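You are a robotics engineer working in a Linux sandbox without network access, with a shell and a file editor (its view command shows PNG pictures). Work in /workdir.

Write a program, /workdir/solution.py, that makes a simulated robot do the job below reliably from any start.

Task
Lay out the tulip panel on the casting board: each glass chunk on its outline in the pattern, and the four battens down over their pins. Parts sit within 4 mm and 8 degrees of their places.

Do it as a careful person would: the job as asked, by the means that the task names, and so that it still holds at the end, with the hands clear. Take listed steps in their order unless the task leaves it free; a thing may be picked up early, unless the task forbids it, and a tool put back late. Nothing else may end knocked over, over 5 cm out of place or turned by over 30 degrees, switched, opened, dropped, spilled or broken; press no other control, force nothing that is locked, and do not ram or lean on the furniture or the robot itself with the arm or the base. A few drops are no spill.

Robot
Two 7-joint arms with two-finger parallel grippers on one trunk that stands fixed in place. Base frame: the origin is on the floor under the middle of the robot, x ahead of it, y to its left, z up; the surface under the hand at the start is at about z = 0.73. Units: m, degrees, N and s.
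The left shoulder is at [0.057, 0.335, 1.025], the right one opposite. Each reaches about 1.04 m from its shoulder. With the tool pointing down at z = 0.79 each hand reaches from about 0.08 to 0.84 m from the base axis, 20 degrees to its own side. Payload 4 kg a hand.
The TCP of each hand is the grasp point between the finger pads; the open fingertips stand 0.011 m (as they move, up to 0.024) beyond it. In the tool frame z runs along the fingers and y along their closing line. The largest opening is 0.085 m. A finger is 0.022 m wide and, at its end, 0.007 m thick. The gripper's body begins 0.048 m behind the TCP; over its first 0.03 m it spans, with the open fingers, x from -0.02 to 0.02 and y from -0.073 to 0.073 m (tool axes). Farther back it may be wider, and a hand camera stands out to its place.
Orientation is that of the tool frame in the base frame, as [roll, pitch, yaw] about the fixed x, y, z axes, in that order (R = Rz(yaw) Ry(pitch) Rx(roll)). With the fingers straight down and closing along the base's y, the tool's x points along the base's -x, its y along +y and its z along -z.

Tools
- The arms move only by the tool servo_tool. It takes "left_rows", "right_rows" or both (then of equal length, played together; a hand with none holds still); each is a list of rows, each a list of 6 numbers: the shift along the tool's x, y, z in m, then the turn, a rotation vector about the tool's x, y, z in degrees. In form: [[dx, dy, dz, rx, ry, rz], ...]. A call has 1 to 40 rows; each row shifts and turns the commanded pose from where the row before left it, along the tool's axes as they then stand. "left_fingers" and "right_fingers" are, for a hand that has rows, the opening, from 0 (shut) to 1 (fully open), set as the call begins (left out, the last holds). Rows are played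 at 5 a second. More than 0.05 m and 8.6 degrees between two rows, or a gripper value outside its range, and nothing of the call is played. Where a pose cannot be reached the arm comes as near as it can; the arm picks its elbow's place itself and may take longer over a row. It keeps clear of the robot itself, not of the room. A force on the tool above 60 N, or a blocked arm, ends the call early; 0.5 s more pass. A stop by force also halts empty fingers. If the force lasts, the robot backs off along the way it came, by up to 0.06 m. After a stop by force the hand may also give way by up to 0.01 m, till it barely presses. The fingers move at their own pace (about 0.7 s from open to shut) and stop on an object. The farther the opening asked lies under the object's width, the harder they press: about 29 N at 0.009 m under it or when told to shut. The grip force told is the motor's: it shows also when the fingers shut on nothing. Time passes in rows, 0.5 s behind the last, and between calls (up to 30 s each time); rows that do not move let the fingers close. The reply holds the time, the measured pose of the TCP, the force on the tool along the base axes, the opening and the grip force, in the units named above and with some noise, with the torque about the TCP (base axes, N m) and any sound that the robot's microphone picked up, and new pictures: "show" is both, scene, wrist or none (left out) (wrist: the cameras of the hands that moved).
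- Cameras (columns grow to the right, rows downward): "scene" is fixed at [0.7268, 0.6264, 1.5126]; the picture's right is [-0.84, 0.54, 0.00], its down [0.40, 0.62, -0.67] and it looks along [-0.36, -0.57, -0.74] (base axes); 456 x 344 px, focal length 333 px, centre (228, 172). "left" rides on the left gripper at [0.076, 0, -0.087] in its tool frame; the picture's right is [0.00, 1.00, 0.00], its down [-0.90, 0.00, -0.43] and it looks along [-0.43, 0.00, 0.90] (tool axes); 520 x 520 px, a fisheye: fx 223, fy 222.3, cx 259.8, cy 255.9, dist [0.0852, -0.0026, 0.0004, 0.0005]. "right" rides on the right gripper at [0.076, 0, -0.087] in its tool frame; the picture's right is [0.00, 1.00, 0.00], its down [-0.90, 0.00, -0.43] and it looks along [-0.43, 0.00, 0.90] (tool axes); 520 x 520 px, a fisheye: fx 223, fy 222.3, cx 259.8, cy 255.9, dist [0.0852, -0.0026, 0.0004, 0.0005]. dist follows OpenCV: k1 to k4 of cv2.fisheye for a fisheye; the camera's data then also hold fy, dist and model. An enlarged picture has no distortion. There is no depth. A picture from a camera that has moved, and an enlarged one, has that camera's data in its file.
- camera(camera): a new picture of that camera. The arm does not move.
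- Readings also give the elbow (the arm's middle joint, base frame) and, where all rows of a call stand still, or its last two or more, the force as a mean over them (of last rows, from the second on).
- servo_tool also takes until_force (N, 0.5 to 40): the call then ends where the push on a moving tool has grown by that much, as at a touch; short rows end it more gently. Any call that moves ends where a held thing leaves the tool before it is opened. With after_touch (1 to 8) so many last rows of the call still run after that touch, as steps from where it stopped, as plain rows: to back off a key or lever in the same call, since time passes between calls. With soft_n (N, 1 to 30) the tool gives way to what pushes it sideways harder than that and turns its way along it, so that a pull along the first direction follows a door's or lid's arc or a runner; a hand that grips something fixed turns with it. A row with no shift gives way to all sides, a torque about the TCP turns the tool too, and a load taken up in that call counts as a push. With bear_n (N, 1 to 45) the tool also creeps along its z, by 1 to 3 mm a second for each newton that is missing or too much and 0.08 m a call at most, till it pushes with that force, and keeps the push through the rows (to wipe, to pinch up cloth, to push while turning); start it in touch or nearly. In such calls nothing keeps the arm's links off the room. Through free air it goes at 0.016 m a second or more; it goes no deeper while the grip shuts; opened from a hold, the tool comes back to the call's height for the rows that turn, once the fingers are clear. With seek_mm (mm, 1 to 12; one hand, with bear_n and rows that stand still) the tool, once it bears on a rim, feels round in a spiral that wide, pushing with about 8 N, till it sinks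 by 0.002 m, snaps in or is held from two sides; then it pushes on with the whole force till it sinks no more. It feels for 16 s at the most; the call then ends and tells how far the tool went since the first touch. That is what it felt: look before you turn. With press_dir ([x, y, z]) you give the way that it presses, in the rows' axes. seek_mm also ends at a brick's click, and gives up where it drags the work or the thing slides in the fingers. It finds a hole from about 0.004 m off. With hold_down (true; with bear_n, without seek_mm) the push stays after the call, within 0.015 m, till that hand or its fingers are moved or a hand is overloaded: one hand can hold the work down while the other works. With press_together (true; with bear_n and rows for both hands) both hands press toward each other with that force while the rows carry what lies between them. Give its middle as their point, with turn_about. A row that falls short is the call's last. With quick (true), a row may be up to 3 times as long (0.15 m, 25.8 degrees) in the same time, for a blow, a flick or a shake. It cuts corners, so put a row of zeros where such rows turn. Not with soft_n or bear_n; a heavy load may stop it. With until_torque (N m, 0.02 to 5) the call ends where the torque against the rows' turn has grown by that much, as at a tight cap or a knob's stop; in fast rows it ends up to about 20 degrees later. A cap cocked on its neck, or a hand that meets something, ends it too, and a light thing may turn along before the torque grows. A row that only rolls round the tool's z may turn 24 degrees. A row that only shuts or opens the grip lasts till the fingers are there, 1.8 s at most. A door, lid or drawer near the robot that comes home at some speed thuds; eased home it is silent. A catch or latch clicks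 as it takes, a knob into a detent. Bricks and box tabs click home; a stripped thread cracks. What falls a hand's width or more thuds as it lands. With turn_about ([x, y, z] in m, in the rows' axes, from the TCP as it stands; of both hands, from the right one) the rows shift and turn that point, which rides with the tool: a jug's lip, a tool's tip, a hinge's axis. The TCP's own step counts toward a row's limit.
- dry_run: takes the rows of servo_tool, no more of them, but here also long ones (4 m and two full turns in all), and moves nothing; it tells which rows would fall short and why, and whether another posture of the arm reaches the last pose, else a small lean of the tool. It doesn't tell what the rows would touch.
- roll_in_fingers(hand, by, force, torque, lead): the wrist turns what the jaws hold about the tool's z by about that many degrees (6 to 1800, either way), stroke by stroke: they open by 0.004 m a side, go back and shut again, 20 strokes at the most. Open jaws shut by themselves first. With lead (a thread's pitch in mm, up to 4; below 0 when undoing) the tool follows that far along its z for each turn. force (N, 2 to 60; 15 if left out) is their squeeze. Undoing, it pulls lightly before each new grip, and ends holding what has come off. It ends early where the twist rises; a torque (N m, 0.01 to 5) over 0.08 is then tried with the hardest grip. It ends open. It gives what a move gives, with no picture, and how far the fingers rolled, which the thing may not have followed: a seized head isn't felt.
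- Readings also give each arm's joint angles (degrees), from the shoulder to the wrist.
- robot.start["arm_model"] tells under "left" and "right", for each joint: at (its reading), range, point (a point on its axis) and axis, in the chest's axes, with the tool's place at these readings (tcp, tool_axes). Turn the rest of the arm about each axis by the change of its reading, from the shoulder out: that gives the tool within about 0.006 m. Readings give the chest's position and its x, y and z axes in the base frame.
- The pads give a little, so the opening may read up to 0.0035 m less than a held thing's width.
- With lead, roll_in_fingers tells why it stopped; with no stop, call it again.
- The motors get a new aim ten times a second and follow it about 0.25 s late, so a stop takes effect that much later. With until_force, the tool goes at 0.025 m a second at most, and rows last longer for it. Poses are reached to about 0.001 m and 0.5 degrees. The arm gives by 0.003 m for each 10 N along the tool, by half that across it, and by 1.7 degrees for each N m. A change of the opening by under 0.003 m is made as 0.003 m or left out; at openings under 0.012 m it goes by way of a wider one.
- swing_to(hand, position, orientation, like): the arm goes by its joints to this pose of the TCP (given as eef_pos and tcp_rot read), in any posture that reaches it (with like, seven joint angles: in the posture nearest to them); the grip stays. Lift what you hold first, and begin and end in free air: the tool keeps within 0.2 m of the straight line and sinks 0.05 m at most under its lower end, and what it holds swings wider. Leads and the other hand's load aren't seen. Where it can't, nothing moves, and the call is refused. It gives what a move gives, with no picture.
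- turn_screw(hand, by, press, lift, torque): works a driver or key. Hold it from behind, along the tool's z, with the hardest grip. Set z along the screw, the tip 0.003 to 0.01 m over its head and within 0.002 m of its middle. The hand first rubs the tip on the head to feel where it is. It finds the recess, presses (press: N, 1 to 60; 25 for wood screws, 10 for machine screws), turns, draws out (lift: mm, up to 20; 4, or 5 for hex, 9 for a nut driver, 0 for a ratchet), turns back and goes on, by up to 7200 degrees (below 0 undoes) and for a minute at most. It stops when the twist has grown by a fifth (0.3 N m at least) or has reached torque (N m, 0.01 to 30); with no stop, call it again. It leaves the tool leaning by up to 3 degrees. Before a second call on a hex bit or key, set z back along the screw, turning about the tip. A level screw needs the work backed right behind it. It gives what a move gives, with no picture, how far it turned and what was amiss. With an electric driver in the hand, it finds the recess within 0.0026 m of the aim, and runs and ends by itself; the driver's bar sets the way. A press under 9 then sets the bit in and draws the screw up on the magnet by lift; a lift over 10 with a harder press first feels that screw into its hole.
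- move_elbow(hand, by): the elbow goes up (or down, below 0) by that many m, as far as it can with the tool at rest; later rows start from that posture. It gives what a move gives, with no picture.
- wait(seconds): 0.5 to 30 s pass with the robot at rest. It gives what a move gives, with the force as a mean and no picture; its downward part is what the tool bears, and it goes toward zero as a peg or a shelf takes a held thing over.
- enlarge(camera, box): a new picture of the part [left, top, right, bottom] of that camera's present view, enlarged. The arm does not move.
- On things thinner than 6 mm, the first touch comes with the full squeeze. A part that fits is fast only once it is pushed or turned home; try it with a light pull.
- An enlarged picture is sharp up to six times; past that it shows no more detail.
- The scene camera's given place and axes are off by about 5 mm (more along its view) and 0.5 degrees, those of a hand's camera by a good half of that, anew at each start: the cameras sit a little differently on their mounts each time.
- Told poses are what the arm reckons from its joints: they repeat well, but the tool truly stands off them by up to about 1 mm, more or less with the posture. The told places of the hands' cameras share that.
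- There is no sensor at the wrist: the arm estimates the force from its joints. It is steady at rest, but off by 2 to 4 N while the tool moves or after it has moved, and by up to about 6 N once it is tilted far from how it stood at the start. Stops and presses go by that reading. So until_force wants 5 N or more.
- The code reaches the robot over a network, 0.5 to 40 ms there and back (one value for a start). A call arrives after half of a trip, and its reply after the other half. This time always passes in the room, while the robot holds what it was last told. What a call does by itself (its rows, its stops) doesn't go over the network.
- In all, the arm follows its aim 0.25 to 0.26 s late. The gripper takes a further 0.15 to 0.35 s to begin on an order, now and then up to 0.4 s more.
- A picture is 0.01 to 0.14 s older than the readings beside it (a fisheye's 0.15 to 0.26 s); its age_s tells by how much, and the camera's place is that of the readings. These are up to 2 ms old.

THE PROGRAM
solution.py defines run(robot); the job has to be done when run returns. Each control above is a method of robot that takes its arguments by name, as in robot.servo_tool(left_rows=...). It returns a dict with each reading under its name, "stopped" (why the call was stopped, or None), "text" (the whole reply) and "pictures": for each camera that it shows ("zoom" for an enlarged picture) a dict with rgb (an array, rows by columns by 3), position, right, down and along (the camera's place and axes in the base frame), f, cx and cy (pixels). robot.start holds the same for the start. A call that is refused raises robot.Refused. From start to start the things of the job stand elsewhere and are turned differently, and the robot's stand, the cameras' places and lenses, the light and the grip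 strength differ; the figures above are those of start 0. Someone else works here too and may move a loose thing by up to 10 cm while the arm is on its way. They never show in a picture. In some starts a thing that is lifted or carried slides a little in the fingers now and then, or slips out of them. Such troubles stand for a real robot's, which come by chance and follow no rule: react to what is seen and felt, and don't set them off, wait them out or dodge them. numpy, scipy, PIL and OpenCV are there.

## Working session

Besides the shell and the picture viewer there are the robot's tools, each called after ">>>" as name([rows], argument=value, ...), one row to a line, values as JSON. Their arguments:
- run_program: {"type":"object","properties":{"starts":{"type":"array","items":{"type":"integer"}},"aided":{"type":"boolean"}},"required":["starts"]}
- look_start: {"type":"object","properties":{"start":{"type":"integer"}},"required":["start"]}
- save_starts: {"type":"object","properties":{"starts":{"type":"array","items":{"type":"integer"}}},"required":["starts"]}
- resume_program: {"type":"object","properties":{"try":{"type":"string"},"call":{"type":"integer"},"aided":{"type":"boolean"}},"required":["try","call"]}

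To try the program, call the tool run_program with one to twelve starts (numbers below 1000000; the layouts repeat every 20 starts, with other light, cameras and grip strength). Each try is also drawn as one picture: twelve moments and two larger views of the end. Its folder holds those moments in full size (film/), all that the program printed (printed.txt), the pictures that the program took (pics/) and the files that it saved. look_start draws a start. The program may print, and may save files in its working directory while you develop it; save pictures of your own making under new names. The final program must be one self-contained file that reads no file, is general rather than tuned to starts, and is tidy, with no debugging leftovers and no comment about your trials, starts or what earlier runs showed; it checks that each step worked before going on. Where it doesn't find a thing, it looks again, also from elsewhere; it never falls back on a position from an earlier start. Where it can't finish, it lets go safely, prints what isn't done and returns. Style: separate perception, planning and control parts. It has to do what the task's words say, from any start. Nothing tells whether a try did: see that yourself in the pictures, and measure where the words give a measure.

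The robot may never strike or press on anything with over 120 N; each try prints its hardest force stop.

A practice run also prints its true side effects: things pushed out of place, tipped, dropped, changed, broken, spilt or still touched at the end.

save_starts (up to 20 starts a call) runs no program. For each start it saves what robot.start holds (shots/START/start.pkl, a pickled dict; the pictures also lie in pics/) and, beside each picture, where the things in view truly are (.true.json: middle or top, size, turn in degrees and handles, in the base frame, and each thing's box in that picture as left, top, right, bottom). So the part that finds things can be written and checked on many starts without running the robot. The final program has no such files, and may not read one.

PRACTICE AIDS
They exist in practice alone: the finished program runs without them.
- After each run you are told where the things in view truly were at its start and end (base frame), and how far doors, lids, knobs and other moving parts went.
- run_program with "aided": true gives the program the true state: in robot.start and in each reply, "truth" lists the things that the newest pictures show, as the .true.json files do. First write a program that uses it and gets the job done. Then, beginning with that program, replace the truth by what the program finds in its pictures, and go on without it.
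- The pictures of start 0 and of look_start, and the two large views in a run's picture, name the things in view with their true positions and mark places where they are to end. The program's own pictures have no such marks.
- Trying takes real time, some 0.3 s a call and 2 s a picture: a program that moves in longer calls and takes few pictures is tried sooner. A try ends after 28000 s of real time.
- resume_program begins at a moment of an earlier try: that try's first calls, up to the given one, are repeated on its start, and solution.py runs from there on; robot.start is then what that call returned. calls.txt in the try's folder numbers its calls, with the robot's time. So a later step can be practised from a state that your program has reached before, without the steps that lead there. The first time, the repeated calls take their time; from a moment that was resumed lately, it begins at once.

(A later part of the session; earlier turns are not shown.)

```bash
cd /workdir; wc -l src/*.py dev/*.py; cat src/a_model.py src/b_view.py
```

```text
   311 src/a_model.py
   255 src/b_view.py
   229 src/c_parts.py
    87 src/c_track.py
   116 src/d_motion.py
   255 src/e_plan.py
   160 src/f_control.py
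   277 src/g_job.py
    85 dev/ba.py
    32 dev/collect.py
    35 dev/ex.py
    23 dev/g1.py
    29 dev/geo.py
    36 dev/kin.py
    70 dev/lib.py
    22 dev/mont.py
    11 dev/o1.py
    18 dev/pins.py
  1690 dev/sol.py
     7 dev/t1.py
    21 dev/t_bias.py
    23 dev/t_board.py
    14 dev/t_cal.py
    37 dev/t_col.py
    16 dev/t_conv.py
    22 dev/t_find.py
    20 dev/t_graze.py
    21 dev/t_off.py
    47 dev/t_plan.py
     8 dev/tile.py
    86 dev/wrap.py
  4063 total
"""Lay out the tulip panel: ten glass chunks on their outlines, then four battens over their pins.

The file has five parts: the shapes of the job, perception, planning, control, and the job itself.
Lengths are in metres and angles in radians unless a name says otherwise. A pose is a 4 x 4 matrix;
most helpers also take stacks of poses or points.
"""
from dataclasses import dataclass, field
from functools import cache
from itertools import accumulate, permutations, product

import cv2
import numpy as np
from scipy.optimize import least_squares
from scipy.spatial.transform import Rotation

MM = 0.001
DEG = np.pi / 180
UP = np.array([0.0, 0.0, 1.0])
HANDS = ("left", "right")


# ======================================================================================
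# Shapes: poses, convex solids, the panel, its parts and the gripper
# ======================================================================================

def pose(position=(0, 0, 0), rotvec=(0, 0, 0)):
    """The pose, or stack of poses, with this origin and rotation vector."""
    position, rotvec = np.broadcast_arrays(np.asarray(position, float), np.asarray(rotvec, float))
    out = np.zeros(position.shape[:-1] + (4, 4))
    turn = Rotation.from_rotvec(rotvec.reshape(-1, 3).copy()).as_matrix()
    out[..., :3, :3] = turn.reshape(position.shape + (3,))
    out[..., :3, 3] = position
    out[..., 3, 3] = 1
    return out


def frame(origin, x_axis, y_axis):
    """The pose whose x and y axes point (as nearly as they can) the given ways."""
    x_axis = unit(np.asarray(x_axis, float))
    z_axis = unit(np.cross(x_axis, y_axis))
    out = pose(origin)
    out[:3, :3] = np.column_stack([x_axis, np.cross(z_axis, x_axis), z_axis])
    return out


def inverse(poses):
    out = np.array(poses)
    out[..., :3, :3] = np.swapaxes(poses[..., :3, :3], -1, -2)
    out[..., :3, 3:] = -out[..., :3, :3] @ poses[..., :3, 3:]
    return out


def carry(poses, points):
    """Points (n, 3) given in a frame, or in each of a stack of frames, in the outer frame."""
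    return points @ np.swapaxes(poses[..., :3, :3], -1, -2) + poses[..., None, :3, 3]


def shifted(poses, offset):
    """The poses moved by an offset along the outer frame's axes."""
    out = np.array(poses)
    out[..., :3, 3] += offset
    return out


def turned(poses, rotvec):
    """The poses turned where they stand, about the outer frame's axes."""
    out = pose(rotvec=rotvec) @ poses
    out[..., :3, 3] = poses[..., :3, 3]
    return out


def rotvec_of(poses):
    turn = poses[..., :3, :3]
    return Rotation.from_matrix(turn.reshape(-1, 3, 3)).as_rotvec().reshape(turn.shape[:-1])


def angle_between(a, b):
    return np.linalg.norm(rotvec_of(inverse(a) @ b), axis=-1)


def yaw_of(poses):
    return np.arctan2(poses[..., 1, 0], poses[..., 0, 0])


def unit(vectors):
    return vectors / np.maximum(np.linalg.norm(vectors, axis=-1, keepdims=True), 1e-12)


def wrapped(angle):
    return (angle + np.pi) % (2 * np.pi) - np.pi


def at_height(points, z):
    return np.column_stack([points, np.full(len(points), z)])


def rectangle(length, width):
    return np.array([(-1, -1), (1, -1), (1, 1), (-1, 1)]) * (length / 2, width / 2)


def along_polygon(corners, spacing, trim=0.0):
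    """Evenly spaced points on an anticlockwise polygon's sides, with the outward normals."""
    points, normals = [], []
    for a, b in zip(corners, np.roll(corners, -1, 0)):
        length = np.linalg.norm(b - a)
        way = (b - a) / length
        count = max(2, int((length - 2 * trim) / spacing) + 1)
        points.append(a + np.linspace(trim, length - trim, count)[:, None] * way)
        normals.append(np.tile([way[1], -way[0]], (count, 1)))
    return np.vstack(points), np.vstack(normals)


class Prism:
    """A convex solid: an anticlockwise polygon drawn out along z from `low` to `high`.

    A `chamfer` (height, smaller polygon) takes off the top edges. The faces are numbered:
    bottom, top, sides, chamfers.
    """

    def __init__(self, outline, low, high, chamfer=None):
        self.outline = outline = np.asarray(outline, float)
        rings = [at_height(outline, low), at_height(outline, high)]
        if chamfer is not None:
            rings[1:] = at_height(outline, high - chamfer[0]), at_height(chamfer[1], high)
        n = len(outline)
        self.corners = np.vstack(rings)
        self.normals = np.vstack([-UP, UP, *(unit(np.cross(np.roll(lower, -1, 0) - lower, upper - lower))
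                                            for lower, upper in zip(rings, rings[1:]))])
        self.offsets = (self.corners @ self.normals.T).max(0)
        edges = []  # Each as (corner, corner, face, face).
        for ring, i in product(range(len(rings)), range(n)):
            here, after, is_last = ring * n + i, ring * n + (i + 1) % n, ring == len(rings) - 1
            edges.append((here, after, 2 + here - n if ring else 0, 1 if is_last else 2 + here))
            if not is_last:
                edges.append((after, after + n, 2 + here, 2 + after))
        self.edges = np.array(edges)
        # Planes that touch the edges keep distances from shrinking round sharp corners.
        bevels = unit(self.normals[self.edges[:, 2]] + self.normals[self.edges[:, 3]])
        self._planes = np.vstack([self.normals, bevels])
        self._reach = (self.corners @ self._planes.T).max(0)

    def distance(self, points):
        """How far the hull of the points (n, 3) lies outside; never more than the true gap."""
        return ((points @ self._planes.T).min(-2) - self._reach).max(-1)

    def edge_points(self, spacing):
        ends = self.corners[self.edges[:, :2]]
        return np.vstack([np.linspace(a, b, int(np.linalg.norm(b - a) / spacing) + 2)
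                          for a, b in ends])

    def hides(self, eye, points, margin):
        """Which of the points lie behind or in the solid, grown by `margin`, seen from `eye`."""
        start = self._planes @ eye - self._reach - margin
        rate = (points - eye) @ self._planes.T
        crossing = -start / np.where(np.abs(rate) < 1e-12, 1e-12, rate)
        enters = np.where(rate < 0, crossing, 0).max(-1)
        leaves = np.where(rate >= 0, crossing, 1).min(-1)
        return enters < leaves


def box(*ranges_mm):
    (x0, x1), (y0, y1), heights = np.array(ranges_mm) * MM
    return Prism([(x0, y0), (x1, y0), (x1, y1), (x0, y1)], *heights)


def gap(these, those):
    """The least distance between two lists of (solid, pose); the poses may be stacks."""
    least = 1.0
    for (a, a_lies), (b, b_lies) in product(these, those):
        b_in_a = inverse(a_lies) @ b_lies
        least = np.minimum(least, np.maximum(a.distance(carry(b_in_a, b.corners)),
                                             b.distance(carry(inverse(b_in_a), a.corners))))
    return least


def lowest(pieces):
    """The height of the lowest corner in a list of (solid, pose); the poses may be stacks."""
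    return np.min([carry(lies, solid.corners)[..., 2].min(-1) for solid, lies in pieces], axis=0)


# The panel. The board's frame has its origin in the middle of the top face and the tulip upright
# along y. The outlines are in millimetres.
OUTLINES = {
    "pink": [(-31, 12), (-31, 48), (-57, 78), (-57, 24)],
    "orange": [(31, 12), (57, 24), (57, 78), (31, 48)],
    "red": [(-16, 12), (16, 12), (16, 60), (0, 78), (-16, 60)],
    "blue": [(-102, 14), (-72, 32), (-72, 78), (-102, 78)],
    "yellow": [(88 + 17.5 * np.cos(a), 60 + 17.5 * np.sin(a))
               for a in np.arange(22.5, 360, 45) * DEG],
    "cream": [(-10, -78), (10, -62), (10, -3), (-10, -3)],
    "green": [(-25, -48), (-25, -18), (-70, 0), (-98, -2), (-80, -26)],
    "teal": [(25, -48), (76, -24), (92, 12), (66, 2), (25, -18)],
    "brown": [(-102, -78), (-28, -78), (-44, -55), (-102, -55)],
    "purple": [(28, -78), (102, -78), (102, -49), (54, -49)],
}
TABLE_Z = 0.73
TRAY_HEIGHT = 10 * MM
BOARD_HEIGHT, BOARD_BEVEL = 18 * MM, 0.75 * MM
BOARD = Prism(rectangle(288 * MM, 236 * MM), -BOARD_HEIGHT, 0)
PIN_HEIGHT = 16 * MM
PIN = Prism(rectangle(6 * MM, 6 * MM), 0, PIN_HEIGHT)
GLASS_HEIGHT, CHAMFER, TOP_SCALE = 22 * MM, 3 * MM, 0.88
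MARK_SPACING = 4 * MM
BATTEN_WIDTH, BATTEN_HEIGHT, HOLE_RADIUS = 20 * MM, 24 * MM, 3.75 * MM


class Kind:
    """A sort of part. Its frame sits at its centre of mass, with z up as it lies on the board."""

    def __init__(self, name, colour, solid, places, symmetries=(), holes=()):
        self.name, self.colour, self.solid = name, colour, solid
        self.height = height = solid.offsets[:2].sum()
        self.places = [shifted(place, UP * height / 2) for place in places]
        self.symmetries = pose(rotvec=[(0, 0, 0), *symmetries])
        self.holes = np.array(holes, float).reshape(-1, 3)
        self.is_batten = len(holes) > 0
        self.radius = np.linalg.norm(self.solid.corners, axis=1).max()
        sides = np.roll(solid.outline, -1, 0) - solid.outline
        self.lengthwise = unit(np.r_[max(sides, key=np.linalg.norm), 0])
        self.rests, self.marks = self._rests(), self._marks()

    def _rests(self):
        """The different ways in which the part can lie on a level floor at z = 0."""
        rests = []
        for normal, height in zip(self.solid.normals, self.solid.offsets):
            side = np.cross(normal, (1, 0.1, 0.01))
            rest = shifted(inverse(frame((0, 0, 0), side, np.cross(side, normal))), UP * height)
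            stable = self.solid.distance(normal[None] * height) < 1e-6
            known = any((rest @ self.symmetries)[:, 2, :3].dot(other[2, :3]).max() > 0.999
                        for other in rests)
            if stable and height < 22 * MM and not known:
                rests.append(rest)
        return rests

    def _marks(self):
        """Points on the edges and round the holes, with the edge's way and its two faces at each.

        Seen from outside, the first face lies to the right of the way.
        """
        marks = []
        for a, b, *faces in self.solid.edges:
            a, b = self.solid.corners[[a, b]]
            count = round(np.linalg.norm(b - a) / MARK_SPACING) - 1
            way = unit(np.cross(*self.solid.normals[faces[::-1]]))
            marks += [(a + share * (b - a), way, faces)
                      for share in (np.arange(count) + 1) / (count + 1)]
        for hole, face, angle in product(self.holes, (0, 1), np.arange(12) * 30 * DEG):
            spoke = np.array([np.cos(angle), np.sin(angle), 0])
            marks.append((hole + spoke * HOLE_RADIUS + self.solid.normals[face] * self.height / 2,
                          np.cross(self.solid.normals[face], spoke), (face, face)))
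        return [np.array(column) for column in zip(*marks)]

    def nearest_alike(self, lies, other):
        """Of the poses that look the same as `lies`, the one turned most like `other`."""
        alike = lies @ self.symmetries
        return alike[np.argmin(angle_between(alike, other))]

    def apart(self, a, b):
        """The distance and the angle between two poses of the part."""
        return np.linalg.norm(a[:3, 3] - b[:3, 3]), angle_between(self.nearest_alike(a, b), b)


def glass_kind(colour):
    outline = np.array(OUTLINES[colour], float)
    moments = cv2.moments(outline.astype(np.float32))
    centre = np.array([moments["m10"], moments["m01"]]) / moments["m00"]
    symmetries = []
    if colour == "yellow":
        symmetries = [UP * a for a in np.arange(45, 360, 45) * DEG]
        symmetries += [(np.pi * np.cos(a), np.pi * np.sin(a), 0) for a in np.arange(8) * np.pi / 8]
    elif colour == "red":
        symmetries = [(0, np.pi, 0)]
    outline = (outline - centre) * MM
    solid = Prism(outline, -GLASS_HEIGHT / 2, GLASS_HEIGHT / 2, (CHAMFER, outline * TOP_SCALE))
    return Kind(colour + " chunk", colour, solid, [pose([*centre * MM, 0])], symmetries)


def batten_kind(name, length, hole, middle, yaw):
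    places = [pose(side * np.array([*middle, 0]), UP * yaw) for side in (1, -1)]
    solid = Prism(rectangle(length, BATTEN_WIDTH), -BATTEN_HEIGHT / 2, BATTEN_HEIGHT / 2)
    return Kind(name, "wood", solid, places, np.eye(3) * np.pi, [(-hole, 0, 0), (hole, 0, 0)])


CHUNKS = [glass_kind(colour) for colour in OUTLINES]
BATTENS = [batten_kind("long batten", 264 * MM, 100 * MM, (0, 97 * MM), 0),
           batten_kind("short batten", 172 * MM, 55 * MM, (122 * MM, 0), np.pi / 2)]
PIN_FEET = np.vstack([carry(place, kind.holes) * (1, 1, 0)
                      for kind in BATTENS for place in kind.places])

# The gripper. A finger's frame sits on the inner edge of its tip; the rest is in the tool frame.
FULL_OPENING = 85.3 * MM
PAD_WIDTH, PAD_LENGTH = 22 * MM, 37 * MM
FINGER = [box((-11, 11), (0, 7.5), (-38, 0)), box((-8, 8), (7, 13.2), (-40, -5.8)),
          box((-15, 15), (0, 22), (-46, -39)), box((-19, 19), (-2, 38), (-74, -44))]
PALM = box((-20, 20), (-73, 73), (-100, -48))
WRIST = [box((-55, 38), (-40, 40), (-145, -82)), box((38, 101), (-18, 18), (-125, -80)),
         box((-46, 88), (-50, 50), (-180, -140)), box((-46, 46), (-46, 46), (-330, -180))]
CAMERA_ON_TOOL = frame((0.076, 0, -0.087), (0, 1, 0), (-0.902, 0, -0.431))


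def tip_reach(opening):
    """How far the fingertips stand beyond the TCP: they swing on links."""
    link = 57.2 * MM
    return 24 * MM - link * (1 - np.sqrt(1 - (opening / 2 / link - 0.092) ** 2))


def gripper(tools, openings, rest=(PALM, *WRIST)):
    """The hand as a list of (solid, pose), for one tool pose and opening or for stacks of them."""
    finger = pose(np.stack([0 * openings, openings / 2, tip_reach(openings)], -1))
    fingers = [tools @ finger, tools @ pose(rotvec=UP * np.pi) @ finger]
    return [*product(FINGER, fingers), *((solid, tools) for solid in rest)]


# ======================================================================================
# Perception
# ======================================================================================

class View:
    """One picture, with its lens, its camera's place, and the solids of the hand that holds it."""

    def __init__(self, picture, camera, hand=()):
        self.rgb = picture["rgb"]
        self.focal = np.array([picture["f"], picture.get("fy", picture["f"])])
        self.bend = picture["dist"] if picture.get("model") == "fisheye" else None
        # The fisheye's centre is counted from the picture's corner, not from its first pixel.
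        self.centre = np.array([picture["cx"], picture["cy"]]) - (0 if self.bend is None else 0.5)
        self.told = frame(picture["position"], picture["right"], picture["down"])
        self.camera, self.hand = camera, hand
        self.board = pose()  # Where the print lies, whose colours must not be taken for glass.
        self.cache = {}

    @property
    def pose(self):
        return self.told @ self.camera.mount

    @property
    def eye(self):
        return self.pose[:3, 3]

    def _stretch(self, angle):
        return 1 + angle ** 2 * np.polyval(self.bend[::-1], angle ** 2)

    def project(self, points):
        own = (points - self.eye) @ self.pose[:3, :3]
        if self.bend is None:
            return own[..., :2] / np.maximum(own[..., 2:], 1e-3) * self.focal + self.centre
        off = np.maximum(np.linalg.norm(own[..., :2], axis=-1, keepdims=True), 1e-9)
        angle = np.arctan2(off, own[..., 2:])
        return own[..., :2] / off * angle * self._stretch(angle) * self.focal + self.centre

    def rays(self, pixels):
        flat = (pixels - self.centre) / self.focal
        if self.bend is None:
            own = np.concatenate([flat, np.ones_like(flat[..., :1])], -1)
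        else:
            off = angle = np.maximum(np.linalg.norm(flat, axis=-1, keepdims=True), 1e-9)
            for _ in range(10):
                angle = off / self._stretch(angle)
            own = np.concatenate([flat / off * np.sin(angle), np.cos(angle)], -1)
        return unit(own) @ self.pose[:3, :3].T

    def on_level(self, pixels, z):
        """Where the sight lines through the pixels meet the height z."""
        rays = self.rays(pixels)
        return self.eye + rays * (z - self.eye[2]) / np.minimum(rays[..., 2:], -1e-3)

    def pixel_size(self, point):
        return np.linalg.norm(point - self.eye) / self.focal[0]

    def shadow(self, points):
        """The mask of the convex hull of the points, as seen in this picture."""
        mask = np.zeros(self.rgb.shape[:2], np.uint8)
        pixels = np.clip(self.project(points), -2000, 2000)
        cv2.fillConvexPoly(mask, cv2.convexHull(np.round(pixels).astype(np.int32)), 1)
        return mask

    @property
    def clear(self):
        """1 where the picture shows the room; 0 on the hand itself and outside the lens's circle."""
        if "clear" not in self.cache:
            blocked = np.zeros(self.rgb.shape[:2], np.uint8)
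            for solid, lies in self.hand:
                blocked |= self.shadow(carry(lies, solid.edge_points(10 * MM)))
            rim = 2 * round(self.focal[0] / 150) + 1
            blocked = cv2.dilate(blocked, np.ones((rim, rim), np.uint8))
            if self.bend is not None:
                rows, columns = np.indices(blocked.shape)
                blocked |= np.hypot(columns - self.centre[0], rows - self.centre[1]) > 252
            self.cache["clear"] = 1 - blocked.astype(np.float32)
        return self.cache["clear"]

    def shows(self, points):
        return sample(self.clear, self.project(points)) > 0.99


@dataclass
class Camera:
    """What is learnt about a camera: how far it sits off its told place, and its white."""
    mount: np.ndarray = field(default_factory=pose)
    white: np.ndarray = field(default_factory=lambda: np.ones(3))


def sample(image, pixels):
    """The image's values at sub-pixel places; zero outside it."""
    grid = pixels.reshape(-1, pixels.shape[-2] if pixels.ndim > 2 else 1, 2).astype(np.float32)
    values = cv2.remap(image, grid, None, cv2.INTER_LINEAR)
    return values.reshape(pixels.shape[:-1] + image.shape[2:])


def peak_places(response):
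    """The sub-sample place and the height of the highest peak in each row."""
    rows = np.arange(len(response))
    best = np.clip(response.argmax(1), 1, response.shape[1] - 2)
    before, top, after = (response[rows, best + k] for k in (-1, 0, 1))
    curve = np.minimum(before - 2 * top + after, -1e-9)
    is_peak = (top >= before) & (top >= after)
    return best + np.clip((before - after) / (2 * curve), -1, 1), np.where(is_peak, top, 0)


def hidden(view, points, covers):
    """Which of the points lie behind any of the covers, which are (solid, pose) pairs."""
    out = np.zeros(len(points), bool)
    for solid, lies in covers:
        local = carry(inverse(lies), np.vstack([view.eye, points]))
        out |= solid.hides(local[0], local[1:], 2 * MM)
    return out


def level_grid(low, high, step, z):
    """The middles of the cells of a level map, as (rows along y, columns along x, 3)."""
    x, y = np.meshgrid(np.arange(low[0], high[0], step), np.arange(low[1], high[1], step))
    return np.dstack([x, y, np.full_like(x, z)])


# ---- The casting board ----------------------------------------------------------------

WORK_AREA = np.array([(0.12, -0.80), (0.95, 0.70)])


def search_board(view):
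    """The rough pose of the board, from matching its print in all turns, and how well it fits."""
    step = 4 * MM

    def features(rgb):
        rgb = cv2.GaussianBlur(rgb.astype(np.float32), (0, 0), 1.0) + 10
        total = rgb.sum(2)
        return np.dstack([(rgb[..., 0] - rgb[..., 1]) / total, (rgb[..., 2] - rgb[..., 1]) / total,
                          0.08 * np.log(total)])

    grid = level_grid(*WORK_AREA, step, TABLE_Z + BOARD_HEIGHT)
    seen = features(sample(view.rgb, view.project(grid)))
    half = 30
    best = (-1.0, None)
    for yaw in np.arange(0, 360, 5) * DEG:
        drawn = np.full((2 * half + 1, 2 * half + 1, 3), 222, np.uint8)
        for colour, outline in OUTLINES.items():
            corners = carry(pose(rotvec=UP * yaw), at_height(outline, 0))[:, :2] * MM / step + half
            cv2.fillConvexPoly(drawn, np.round(corners * 16).astype(np.int32),
                               PRINT_COLOURS[colour], cv2.LINE_AA, 4)
        match = cv2.matchTemplate(seen, features(drawn)[3:-3, 3:-3], cv2.TM_CCOEFF_NORMED)
        row, column = np.unravel_index(match.argmax(), match.shape)
        if match[row, column] > best[0]:
            best = (match[row, column], pose(grid[row + half - 3, column + half - 3], UP * yaw))
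    return best[1], best[0]


def board_marks():
    """Points on the printed lines and on the rim of the board, with their normals."""
    printed = [along_polygon(np.array(o) * MM, 5 * MM, 3.5 * MM) for o in OUTLINES.values()]
    rim = along_polygon(BOARD.outline - np.sign(BOARD.outline) * BOARD_BEVEL, 5 * MM, 8 * MM)
    points, normals = (at_height(np.vstack([m[k] for m in printed + [rim]]), 0) for k in (0, 1))
    return points, normals, np.arange(len(points)) >= len(points) - len(rim[0])


MARK_POINTS, MARK_NORMALS, MARK_ON_RIM = board_marks()


def find_marks(view, board, usable, reach):
    """Look across each usable mark for its dark line or its edge; gives indices and sight lines."""
    step, side = 0.2 * MM, 9
    count = int(reach / step) + side + 2
    across = np.arange(-count, count + 1) * step
    index = np.flatnonzero(usable)
    lines = MARK_POINTS[index, None] + across[:, None] * MARK_NORMALS[index, None]
    pixels = view.project(carry(board, lines))
    bright = sample(view.rgb.max(2).astype(np.float32), pixels)
    bright = cv2.GaussianBlur(bright, (11, 1), 1.5)
    inner, middle, outer = bright[:, :-2 * side], bright[:, side:-side], bright[:, 2 * side:]
    line = np.minimum(inner, outer) - middle
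    edge = bright[:, side - 3:-side - 3] - bright[:, side + 3:3 - side]
    place, height = peak_places(np.where(MARK_ON_RIM[index, None], 2 * edge, line))
    found = (height > 0.12 * bright.max(1) + 4) & (sample(view.clear, pixels).min(1) > 0.99)
    index, offset = index[found], (place[found] + side - count) * step
    spots = carry(board, MARK_POINTS[index] + offset[:, None] * MARK_NORMALS[index])
    return index, unit(spots - view.eye)


NEAR_TRACK, WIDE_TRACK = np.array([5, 2, 1.2]) * MM, np.array([12, 8, 4, 2, 1.2]) * MM


def track_board(view, board, covers=(), reaches=NEAR_TRACK, level=True):
    """The board's pose as this view sees it, from a guess a few millimetres off; or None.

    `covers` are (solid, pose) pairs that may hide marks. With `level` the guess's height and tilt
    are trusted about as far as the arm's readings are.
    """
    spots = carry(board, MARK_POINTS)
    usable = view.shows(spots)
    eye = carry(inverse(board), view.eye[None])[0]
    usable &= ~MARK_ON_RIM | (((MARK_POINTS - eye) * MARK_NORMALS).sum(1) > 0)
    usable &= unit(eye - MARK_POINTS)[:, 2] > 0.45
    usable &= ~hidden(view, spots, [*covers, *((PIN, board @ pose(foot)) for foot in PIN_FEET)])
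    if usable.sum() < 30:
        return None
    stiffness = np.array([0.02, 0.02, 1, 0.3, 0.3, 0.01]) * (0.25 if level else 0.01)
    scale = np.array([MM] * 3 + [0.005] * 3)
    change = np.zeros(6)

    def moved(x):
        return board @ pose(x[:3] * scale[:3], x[3:] * scale[3:])

    for reach in reaches:
        index, rays = find_marks(view, moved(change), usable, reach)
        if len(index) < 25:
            return None

        def misses(x):
            back = inverse(moved(x))
            start, ways = carry(back, view.eye[None]), rays @ back[:3, :3].T
            hits = start - ways * start[:, 2:] / ways[:, 2:]
            return ((hits - MARK_POINTS[index]) * MARK_NORMALS[index]).sum(1) / MM

        change = least_squares(lambda x: np.r_[misses(x), stiffness * x], change,
                               loss="cauchy", f_scale=reach / MM / 4, max_nfev=15).x
    good = index[np.abs(misses(change)) < 0.5]
    spread = np.linalg.eigvalsh(MARK_NORMALS[good, :2].T @ MARK_NORMALS[good, :2])[0]
    if len(good) < 0.5 * usable.sum() or spread < 6:
        return None
    return moved(change)


def paper_white(view, board):
    """The colour of the bare paper in this view, scaled to a mean of 1."""
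    spots = carry(board, along_polygon(rectangle(0.226, 0.176), 5 * MM)[0] @ np.eye(2, 3))
    colours = sample(view.rgb, view.project(spots[view.shows(spots)])).astype(float)
    white = np.median(colours / np.maximum(colours.mean(1, keepdims=True), 1), axis=0)
    return white / white.mean()


def fit_mount(views, boards):
    """The camera's error on its mount and the board's pose, from sightings in several postures."""
    in_camera = np.array([inverse(view.pose) @ board for view, board in zip(views, boards)])
    told = np.array([view.told for view in views])

    def unpack(x):
        board = pose([*boards[0][:2, 3] + x[6:8] * MM, TABLE_Z + BOARD_HEIGHT + x[8] * MM],
                     UP * (yaw_of(boards[0]) + x[9] * DEG))
        return pose(x[:3] * MM, x[3:6] * DEG), board

    def misses(x):
        mount, board = unpack(x)
        error = inverse(told @ mount) @ board @ inverse(in_camera)
        return np.r_[error[:, :3, 3].ravel() / (0.4 * MM), rotvec_of(error).ravel() / (0.1 * DEG),
                     x[:3] / 3, x[3:6] / 0.4, x[8] / 0.7]

    return unpack(least_squares(misses, np.zeros(10), loss="soft_l1", f_scale=2).x)
```

```bash
cd /workdir; cat src/c_parts.py src/c_track.py
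```

```text
# ---- What things are made of ----------------------------------------------------------

# Each material's hue (degrees), saturation and brightness, each with its spread; the spread of
# the brightness is a factor. A material may look more than one way.
GLASS_HUES = {"red": -4, "orange": 27, "brown": 29, "yellow": 47, "green": 100, "teal": 179,
              "blue": -143, "purple": -90}
GLASS_BRIGHTNESS = {"orange": 0.5, "yellow": 0.5, "brown": 0.24}
PRINT_COLOURS = {"red": (193, 98, 113), "pink": (218, 154, 184), "orange": (223, 152, 97),
                 "blue": (89, 135, 210), "yellow": (224, 203, 107), "green": (127, 182, 113),
                 "teal": (90, 186, 195), "cream": (228, 225, 219), "brown": (164, 127, 102),
                 "purple": (160, 128, 212)}


def to_hsv(rgb):
    """Hue in degrees, and saturation and brightness from 0 to 1."""
    flat = np.asarray(rgb, np.float32).reshape(1, -1, 3) / 255
    return cv2.cvtColor(flat, cv2.COLOR_RGB2HSV).reshape(np.shape(rgb))


MATERIALS = [
    *((colour, hue, 3.5, saturation, spread, GLASS_BRIGHTNESS.get(colour, 0.31), 1.35)
      for colour, hue in GLASS_HUES.items() for saturation, spread in ((0.94, 0.07), (0.72, 0.14))),
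    ("pink", -17, 8, 0.46, 0.08, 0.52, 1.4),
    ("cream", 43, 4, 0.25, 0.07, 0.52, 1.4),
    ("wood", 35, 2.5, 0.42, 0.10, 0.64, 1.3),
    ("wood", 37, 2.5, 0.78, 0.15, 0.28, 1.5),
    ("grey", 0, 180, 0.01, 0.035, 0.6, 1.6),
    ("table", 148, 20, 0.23, 0.09, 0.35, 1.5),
    ("table", 135, 22, 0.5, 0.18, 0.14, 1.5),
    ("tray", 18, 10, 0.25, 0.12, 0.35, 1.35),
    ("tray", 28, 3.5, 0.55, 0.15, 0.24, 1.35),
]
COMMONNESS = {"grey": 2, "table": 4, "tray": 3}


def likelihood(shades, *material):
    """How well pixels, given as two chroma values and a brightness, suit a material."""
    hue, hue_spread, saturation, spread, brightness, factor = np.float32(material)
    a, b, seen = shades
    cos, sin = np.cos(np.radians(hue)), np.sin(np.radians(hue))
    noise = (0.006 + 0.004 / seen) ** 2
    along, across = noise + spread ** 2, noise + (saturation * np.radians(hue_spread)) ** 2
    miss = ((a * cos + b * sin - saturation) ** 2 / along + (b * cos - a * sin) ** 2 / across
            + (np.log(seen / brightness) / np.log(factor)) ** 2)
    return (1 + miss / 8) ** -5.5 / np.sqrt(along * across) / np.log(factor)


def material_maps(view):
    """For each material, how likely each pixel is to show it."""
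    if "materials" not in view.cache:
        rgb = cv2.GaussianBlur(view.rgb / view.camera.white, (0, 0), 0.7)
        hue, saturation, brightness = np.moveaxis(to_hsv(rgb), -1, 0)
        shades = np.array([*cv2.polarToCart(saturation, hue, angleInDegrees=True), brightness + 0.02])
        odds = {"other": np.full_like(hue, 0.15)}
        for name, *material in MATERIALS:
            odds[name] = odds.get(name, 0) + likelihood(shades, *material) * COMMONNESS.get(name, 1)
        for chunk in CHUNKS:
            outline = at_height(chunk.solid.outline * 1.25, -chunk.height / 2)
            printed = view.shadow(carry(view.board @ chunk.places[0], outline)) > 0
            ink = to_hsv(PRINT_COLOURS[chunk.colour])
            odds["other"][printed] += likelihood(shades[:, printed], ink[0], 3, ink[1], 0.06, ink[2], 1.2)
        # Glass seldom lies against wood or other glass, so those count little against it.
        plain = odds.pop("other") + odds.pop("grey") + odds.pop("table")
        tray = odds.pop("tray")
        rivals = sum(odds.values()) + tray
        maps = {name: own / (plain + own + 0.2 * (rivals - own)) for name, own in odds.items()}
        maps["wood"] *= np.clip(shades[2] / 0.65, 0, 1) ** 2 * odds["wood"] / (odds["wood"] + tray)
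        view.cache["materials"] = maps
    return view.cache["materials"]


# ---- Fitting a part to pictures -------------------------------------------------------

def colour_border(kind, lies, view, covers):
    """Where the part's colour should end in this view: points on its edges, the outward way across
    the edge at each, how sure each is to be such a border, and which lie round a hole."""
    eye = carry(inverse(lies), view.eye[None])[0]
    facing = (kind.solid.normals @ eye - kind.solid.offsets) / np.linalg.norm(eye)
    if kind.is_batten:  # Only wood that looks upward is well lit.
        coloured = np.clip((kind.solid.normals @ lies[2, :3] - 0.35) / 0.35, 0, 1) * (facing > 0)
    else:  # Glass seen at a grazing angle mirrors its surroundings and loses its colour.
        coloured = np.clip((facing - 0.14) / 0.22, 0, 1)
    points, ways, faces = kind.marks
    on_hole = faces[:, 0] == faces[:, 1]
    step = coloured[faces[:, 0]] - coloured[faces[:, 1]] * ~on_hole
    across = unit(np.cross(ways, points - eye)) * np.sign(step)[:, None]
    spots = carry(lies, points)
    used = np.flatnonzero(step)
    if len(used):
        used = used[view.shows(spots[used]) & ~hidden(view, spots[used], covers)]
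    return spots[used], across[used] @ lies[:3, :3].T, step[used] ** 2, on_hole[used]


def border_offsets(colours, view, spots, across, reach):
    """How far across each point the colour really ends, and how plainly (from 0 to 1)."""
    step, side = max(0.6 * view.pixel_size(spots.mean(0)), reach / 12), 4
    count = int(reach / step) + side + 2
    offsets = np.arange(-count, count + 1) * step
    sums = sample(colours, view.project(spots[:, None] + offsets[:, None] * across[:, None])).cumsum(1)
    drop = (2 * sums[:, side:-side] - sums[:, :-2 * side] - sums[:, 2 * side:]) / side
    middles = offsets[side:-side] + step / 2
    place, height = peak_places(drop * (1 - 0.25 * (middles / reach) ** 2))
    offset = middles[0] + place * step
    free = view.shows(spots + (offset + side * step)[:, None] * across)
    return offset, np.clip(height, 0, 1) ** 2 * free


def agreement(kind, lies, views, covers=()):
    """How well the border of the part's colour follows the part: from 0 (not at all) to about 1."""
    totals, counts = np.zeros(2), np.array([5.0, 2.0])
    for view in views:
        spots, across, sure, on_hole = colour_border(kind, lies, view, covers)
        if len(spots):
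            offsets = np.array([-2.2, -1, 1, 2.2])[:, None] * max(MM, view.pixel_size(lies[:3, 3]))
            values = sample(material_maps(view)[kind.colour],
                            view.project(spots[:, None] + offsets * across[:, None]))
            totals += np.bincount(on_hole, sure * (values @ (0.5, 0.5, -0.5, -0.5)), 2)
            counts += np.bincount(on_hole, sure, 2)
    edges = totals[0] / counts[0]
    # A batten's holes tell its top from its side.
    return edges + 0.4 * (totals[1] - 0.4 * edges * (counts[1] - 2)) / counts[1]


TILT_DOUBT = 0.03
FREE, LEVEL = np.ones(6), np.array([1, 1, 0, 0, 0, 1])
ROUGH, FINE = np.array([10, 6]) * MM, np.array([5, 3, 2, 2]) * MM


def fit_part(kind, lies, views, covers=(), reaches=FINE, freedom=FREE, axes=np.eye(3)):
    """Move the part till its edges lie on those in the pictures, looked for within each reach.

    `freedom` marks the shifts and turns, along the columns of `axes`, that are allowed.
    """
    basis = np.kron(np.eye(2), axes) * freedom * np.repeat([1, 1 / (30 * MM)], 3)
    for reach in reaches:
        rows, offsets, weights = [], [], []
        for view in views:
            spots, across, sure, _ = colour_border(kind, lies, view, covers)
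            if len(spots):
                colours = material_maps(view)[kind.colour]
                offset, plain = border_offsets(colours, view, spots, across, reach)
                motion = np.hstack([across, np.cross(spots - lies[:3, 3], across)]) @ basis
                rows.append(np.column_stack([motion, sure]))  # Blur swells or shrinks a shape.
                offsets.append(offset)
                weights.append(plain * sure * MM / max(view.pixel_size(lies[:3, 3]), 0.4 * MM))
        if not rows:
            break
        rows, offsets, weights = np.vstack(rows), np.hstack(offsets), np.hstack(weights)
        damping = np.diag([0.1] * 6 + [weights.sum() * (1 if reach > 3 * MM else 0.1) + 1])
        change = np.zeros(7)
        for tolerance in reach * np.array([1, 0.5, 0.35, 0.35]):
            trust = weights / (1 + ((rows @ change - offsets) / tolerance) ** 2)
            change = np.linalg.solve(rows.T * trust @ rows + damping, rows.T * trust @ offsets)
        change = basis @ change[:6]
        lies = turned(shifted(lies, change[:3]), change[3:])
    return lies


def laid_flat(kind, lies, levels):
    """The part laid on its lowest face, on the nearest of the levels."""
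    downward = kind.solid.normals @ lies[:3, :3].T
    face = downward[:, 2].argmin()
    heights = np.array(levels) + kind.solid.offsets[face]
    height = heights[np.abs(heights - lies[2, 3]).argmin()]
    return shifted(turned(lies, np.cross(downward[face], -UP)), UP * (height - lies[2, 3]))


def part_guesses(kind, views, low, high, z, covers):
    """Rough poses: where a map of the part's colour looks like one of its footprints."""
    step = 3 * MM
    grid = level_grid(low, high, step, z + 11 * MM)
    total, count = np.zeros((2, *grid.shape[:2]), np.float32)
    for view in views:
        pixels = view.project(grid)
        clear = sample(view.clear, pixels)
        total += sample(material_maps(view)[kind.colour], pixels) * clear
        count += clear
    seen = total / (count + 0.2)
    for solid, lies in covers:
        corners = (carry(lies, solid.corners)[:, :2] - low) / step
        cv2.fillConvexPoly(seen, cv2.convexHull(np.round(corners).astype(np.int32)), 0)
    half = int(kind.radius / step) + 5
    seen = np.pad(seen, half)
    guesses = []
    for rest in kind.rests:
        found = []
        for yaw in np.arange(0, 180 if kind.is_batten else 360, 3 if kind.is_batten else 12) * DEG:
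            lies = pose(rotvec=UP * yaw) @ rest
            corners = carry(lies, kind.solid.corners)[:, :2] / step + half
            inside = np.zeros((2 * half + 1,) * 2, np.float32)
            cv2.fillConvexPoly(inside, cv2.convexHull(np.round(corners * 8).astype(np.int32)), 1,
                               shift=3)
            ring = cv2.dilate(inside, np.ones((9, 9))) - cv2.dilate(inside, np.ones((3, 3)))
            match = cv2.filter2D(seen, -1, inside / inside.sum() - ring / ring.sum())
            match = match[half:-half, half:-half]
            for _ in range(3):
                row, column = np.unravel_index(match.argmax(), match.shape)
                found.append((match[row, column], shifted(lies, [*grid[row, column, :2], z])))
                match[max(0, row - 10):row + 11, max(0, column - 10):column + 11] = -1
        guesses += distinct(kind, found, 20 * MM, 60 * DEG)[:4]
    return [lies for value, lies in guesses if value > 0.15]


def distinct(kind, scored, distance, angle):
    """The (score, pose) pairs, best first, without those that are near a better one."""
    kept = []
    for value, lies in sorted(scored, key=lambda item: -item[0]):
        if all(np.linalg.norm(lies[:3, 3] - other[:3, 3]) > distance
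               or kind.apart(lies, other)[1] > angle for _, other in kept):
            kept.append((value, lies))
        if len(kept) == 6:
            break
    return kept


def find_part(kind, views, low, high, levels, covers=()):
    """The pose of the part that agrees best with the views, within the bounds, and its agreement."""
    def scored(lies, *how):
        lies = fit_part(kind, lies, views, covers, *how)
        return agreement(kind, lies, views, covers), lies

    guesses = part_guesses(kind, views, low, high, levels[1] - 2 * MM, covers)
    found = [(0.0, None)]
    for _, lies in distinct(kind, [scored(lies, ROUGH) for lies in guesses], 3 * MM, 10 * DEG):
        value, lies = scored(lies, np.r_[ROUGH[1], FINE])
        found += [(value - TILT_DOUBT, lies), scored(laid_flat(kind, lies, levels), FINE, LEVEL)]
    return max(found, key=lambda item: item[0])[::-1]


# ---- What is known of the table -------------------------------------------------------

LEVELS = TABLE_Z + np.array([0, TRAY_HEIGHT, BOARD_HEIGHT])
FOUND, CONFIRMED = 0.35, 0.3


@dataclass(eq=False)
class Part:
    """One of the panel's parts. `lies` is None while it is held or has not been found."""
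    kind: Kind
    lies: np.ndarray = None
    last_seen: np.ndarray = None
    tries: int = 0
    passed_over: int = 0


class Bench:
    """The board's pose and the parts' poses, kept up to date from pictures."""

    def __init__(self):
        self.board = pose()
        self.parts = [Part(kind) for kind in CHUNKS + BATTENS for _ in kind.places]
        self.level_spots = []  # Off the board, where a part has been seen lying flat.

    def others(self, part=None):
        return [(other.kind.solid, other.lies) for other in self.parts
                if other is not part and other.lies is not None]

    def is_on_board(self, lies):
        return BOARD.distance(carry(inverse(self.board), lies[None, :3, 3]) * (1, 1, 0)) < MM

    def homes(self, kind):
        return np.array([self.board @ place @ turn for place in kind.places for turn in kind.symmetries])

    def is_home(self, part, distance, angle):
        return part.lies is not None and any(
            (np.array(part.kind.apart(part.lies, self.board @ place)) < (distance, angle)).all()
            for place in part.kind.places)

    def move_board(self, board):
        """Take a new pose of the board; what lies on it has moved with it."""
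        for part in self.parts:
            if part.lies is not None and self.is_on_board(part.lies):
                part.lies = board @ inverse(self.board) @ part.lies
        self.board = board

    def follow_board(self, view, covers=()):
        """Bring the board's pose up to date from a view; False if it isn't where it was."""
        board = track_board(view, self.board, [*self.others(), *covers])
        if board is not None:
            self.move_board(pose(board[:3, 3], UP * yaw_of(board)))
            view.board = self.board
        return board is not None

    def confirm(self, part, views):
        """Whether the part is seen about where it was; if so, its place is brought up to date."""
        covers = self.others(part)
        lies = fit_part(part.kind, part.lies, views, covers, FINE, LEVEL)
        distance, angle = part.kind.apart(lies, part.lies)
        is_there = (distance < 6 * MM and angle < 10 * DEG
                    and agreement(part.kind, lies, views, covers) > CONFIRMED)
        if is_there:
            part.lies = lies
        return is_there

    def find(self, part, views, centre, reach):
        """Look for the part anew within reach of the centre; whether it was found."""
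        lies, score = find_part(part.kind, views, centre[:2] - reach, centre[:2] + reach, LEVELS,
                                self.others(part))
        part.lies = lies if score > FOUND else None
        if part.lies is not None:
            part.last_seen = lies[:3, 3]
            if lies[2, 2] > np.cos(DEG) and not self.is_on_board(lies):
                self.level_spots.append(lies[:3, 3] - UP * part.kind.height / 2)
        return part.lies is not None

    def revise(self, views, centre, reach):
        """Check the parts believed to be near the centre, then look there for all that are missing."""
        for part in self.parts:
            is_near = part.lies is not None and np.linalg.norm(part.lies[:3, 3] - centre) < 0.7 * reach
            if is_near and not self.confirm(part, views):
                part.lies = None
        for part in self.parts:
            if part.lies is None:
                self.find(part, views, centre, reach)
```

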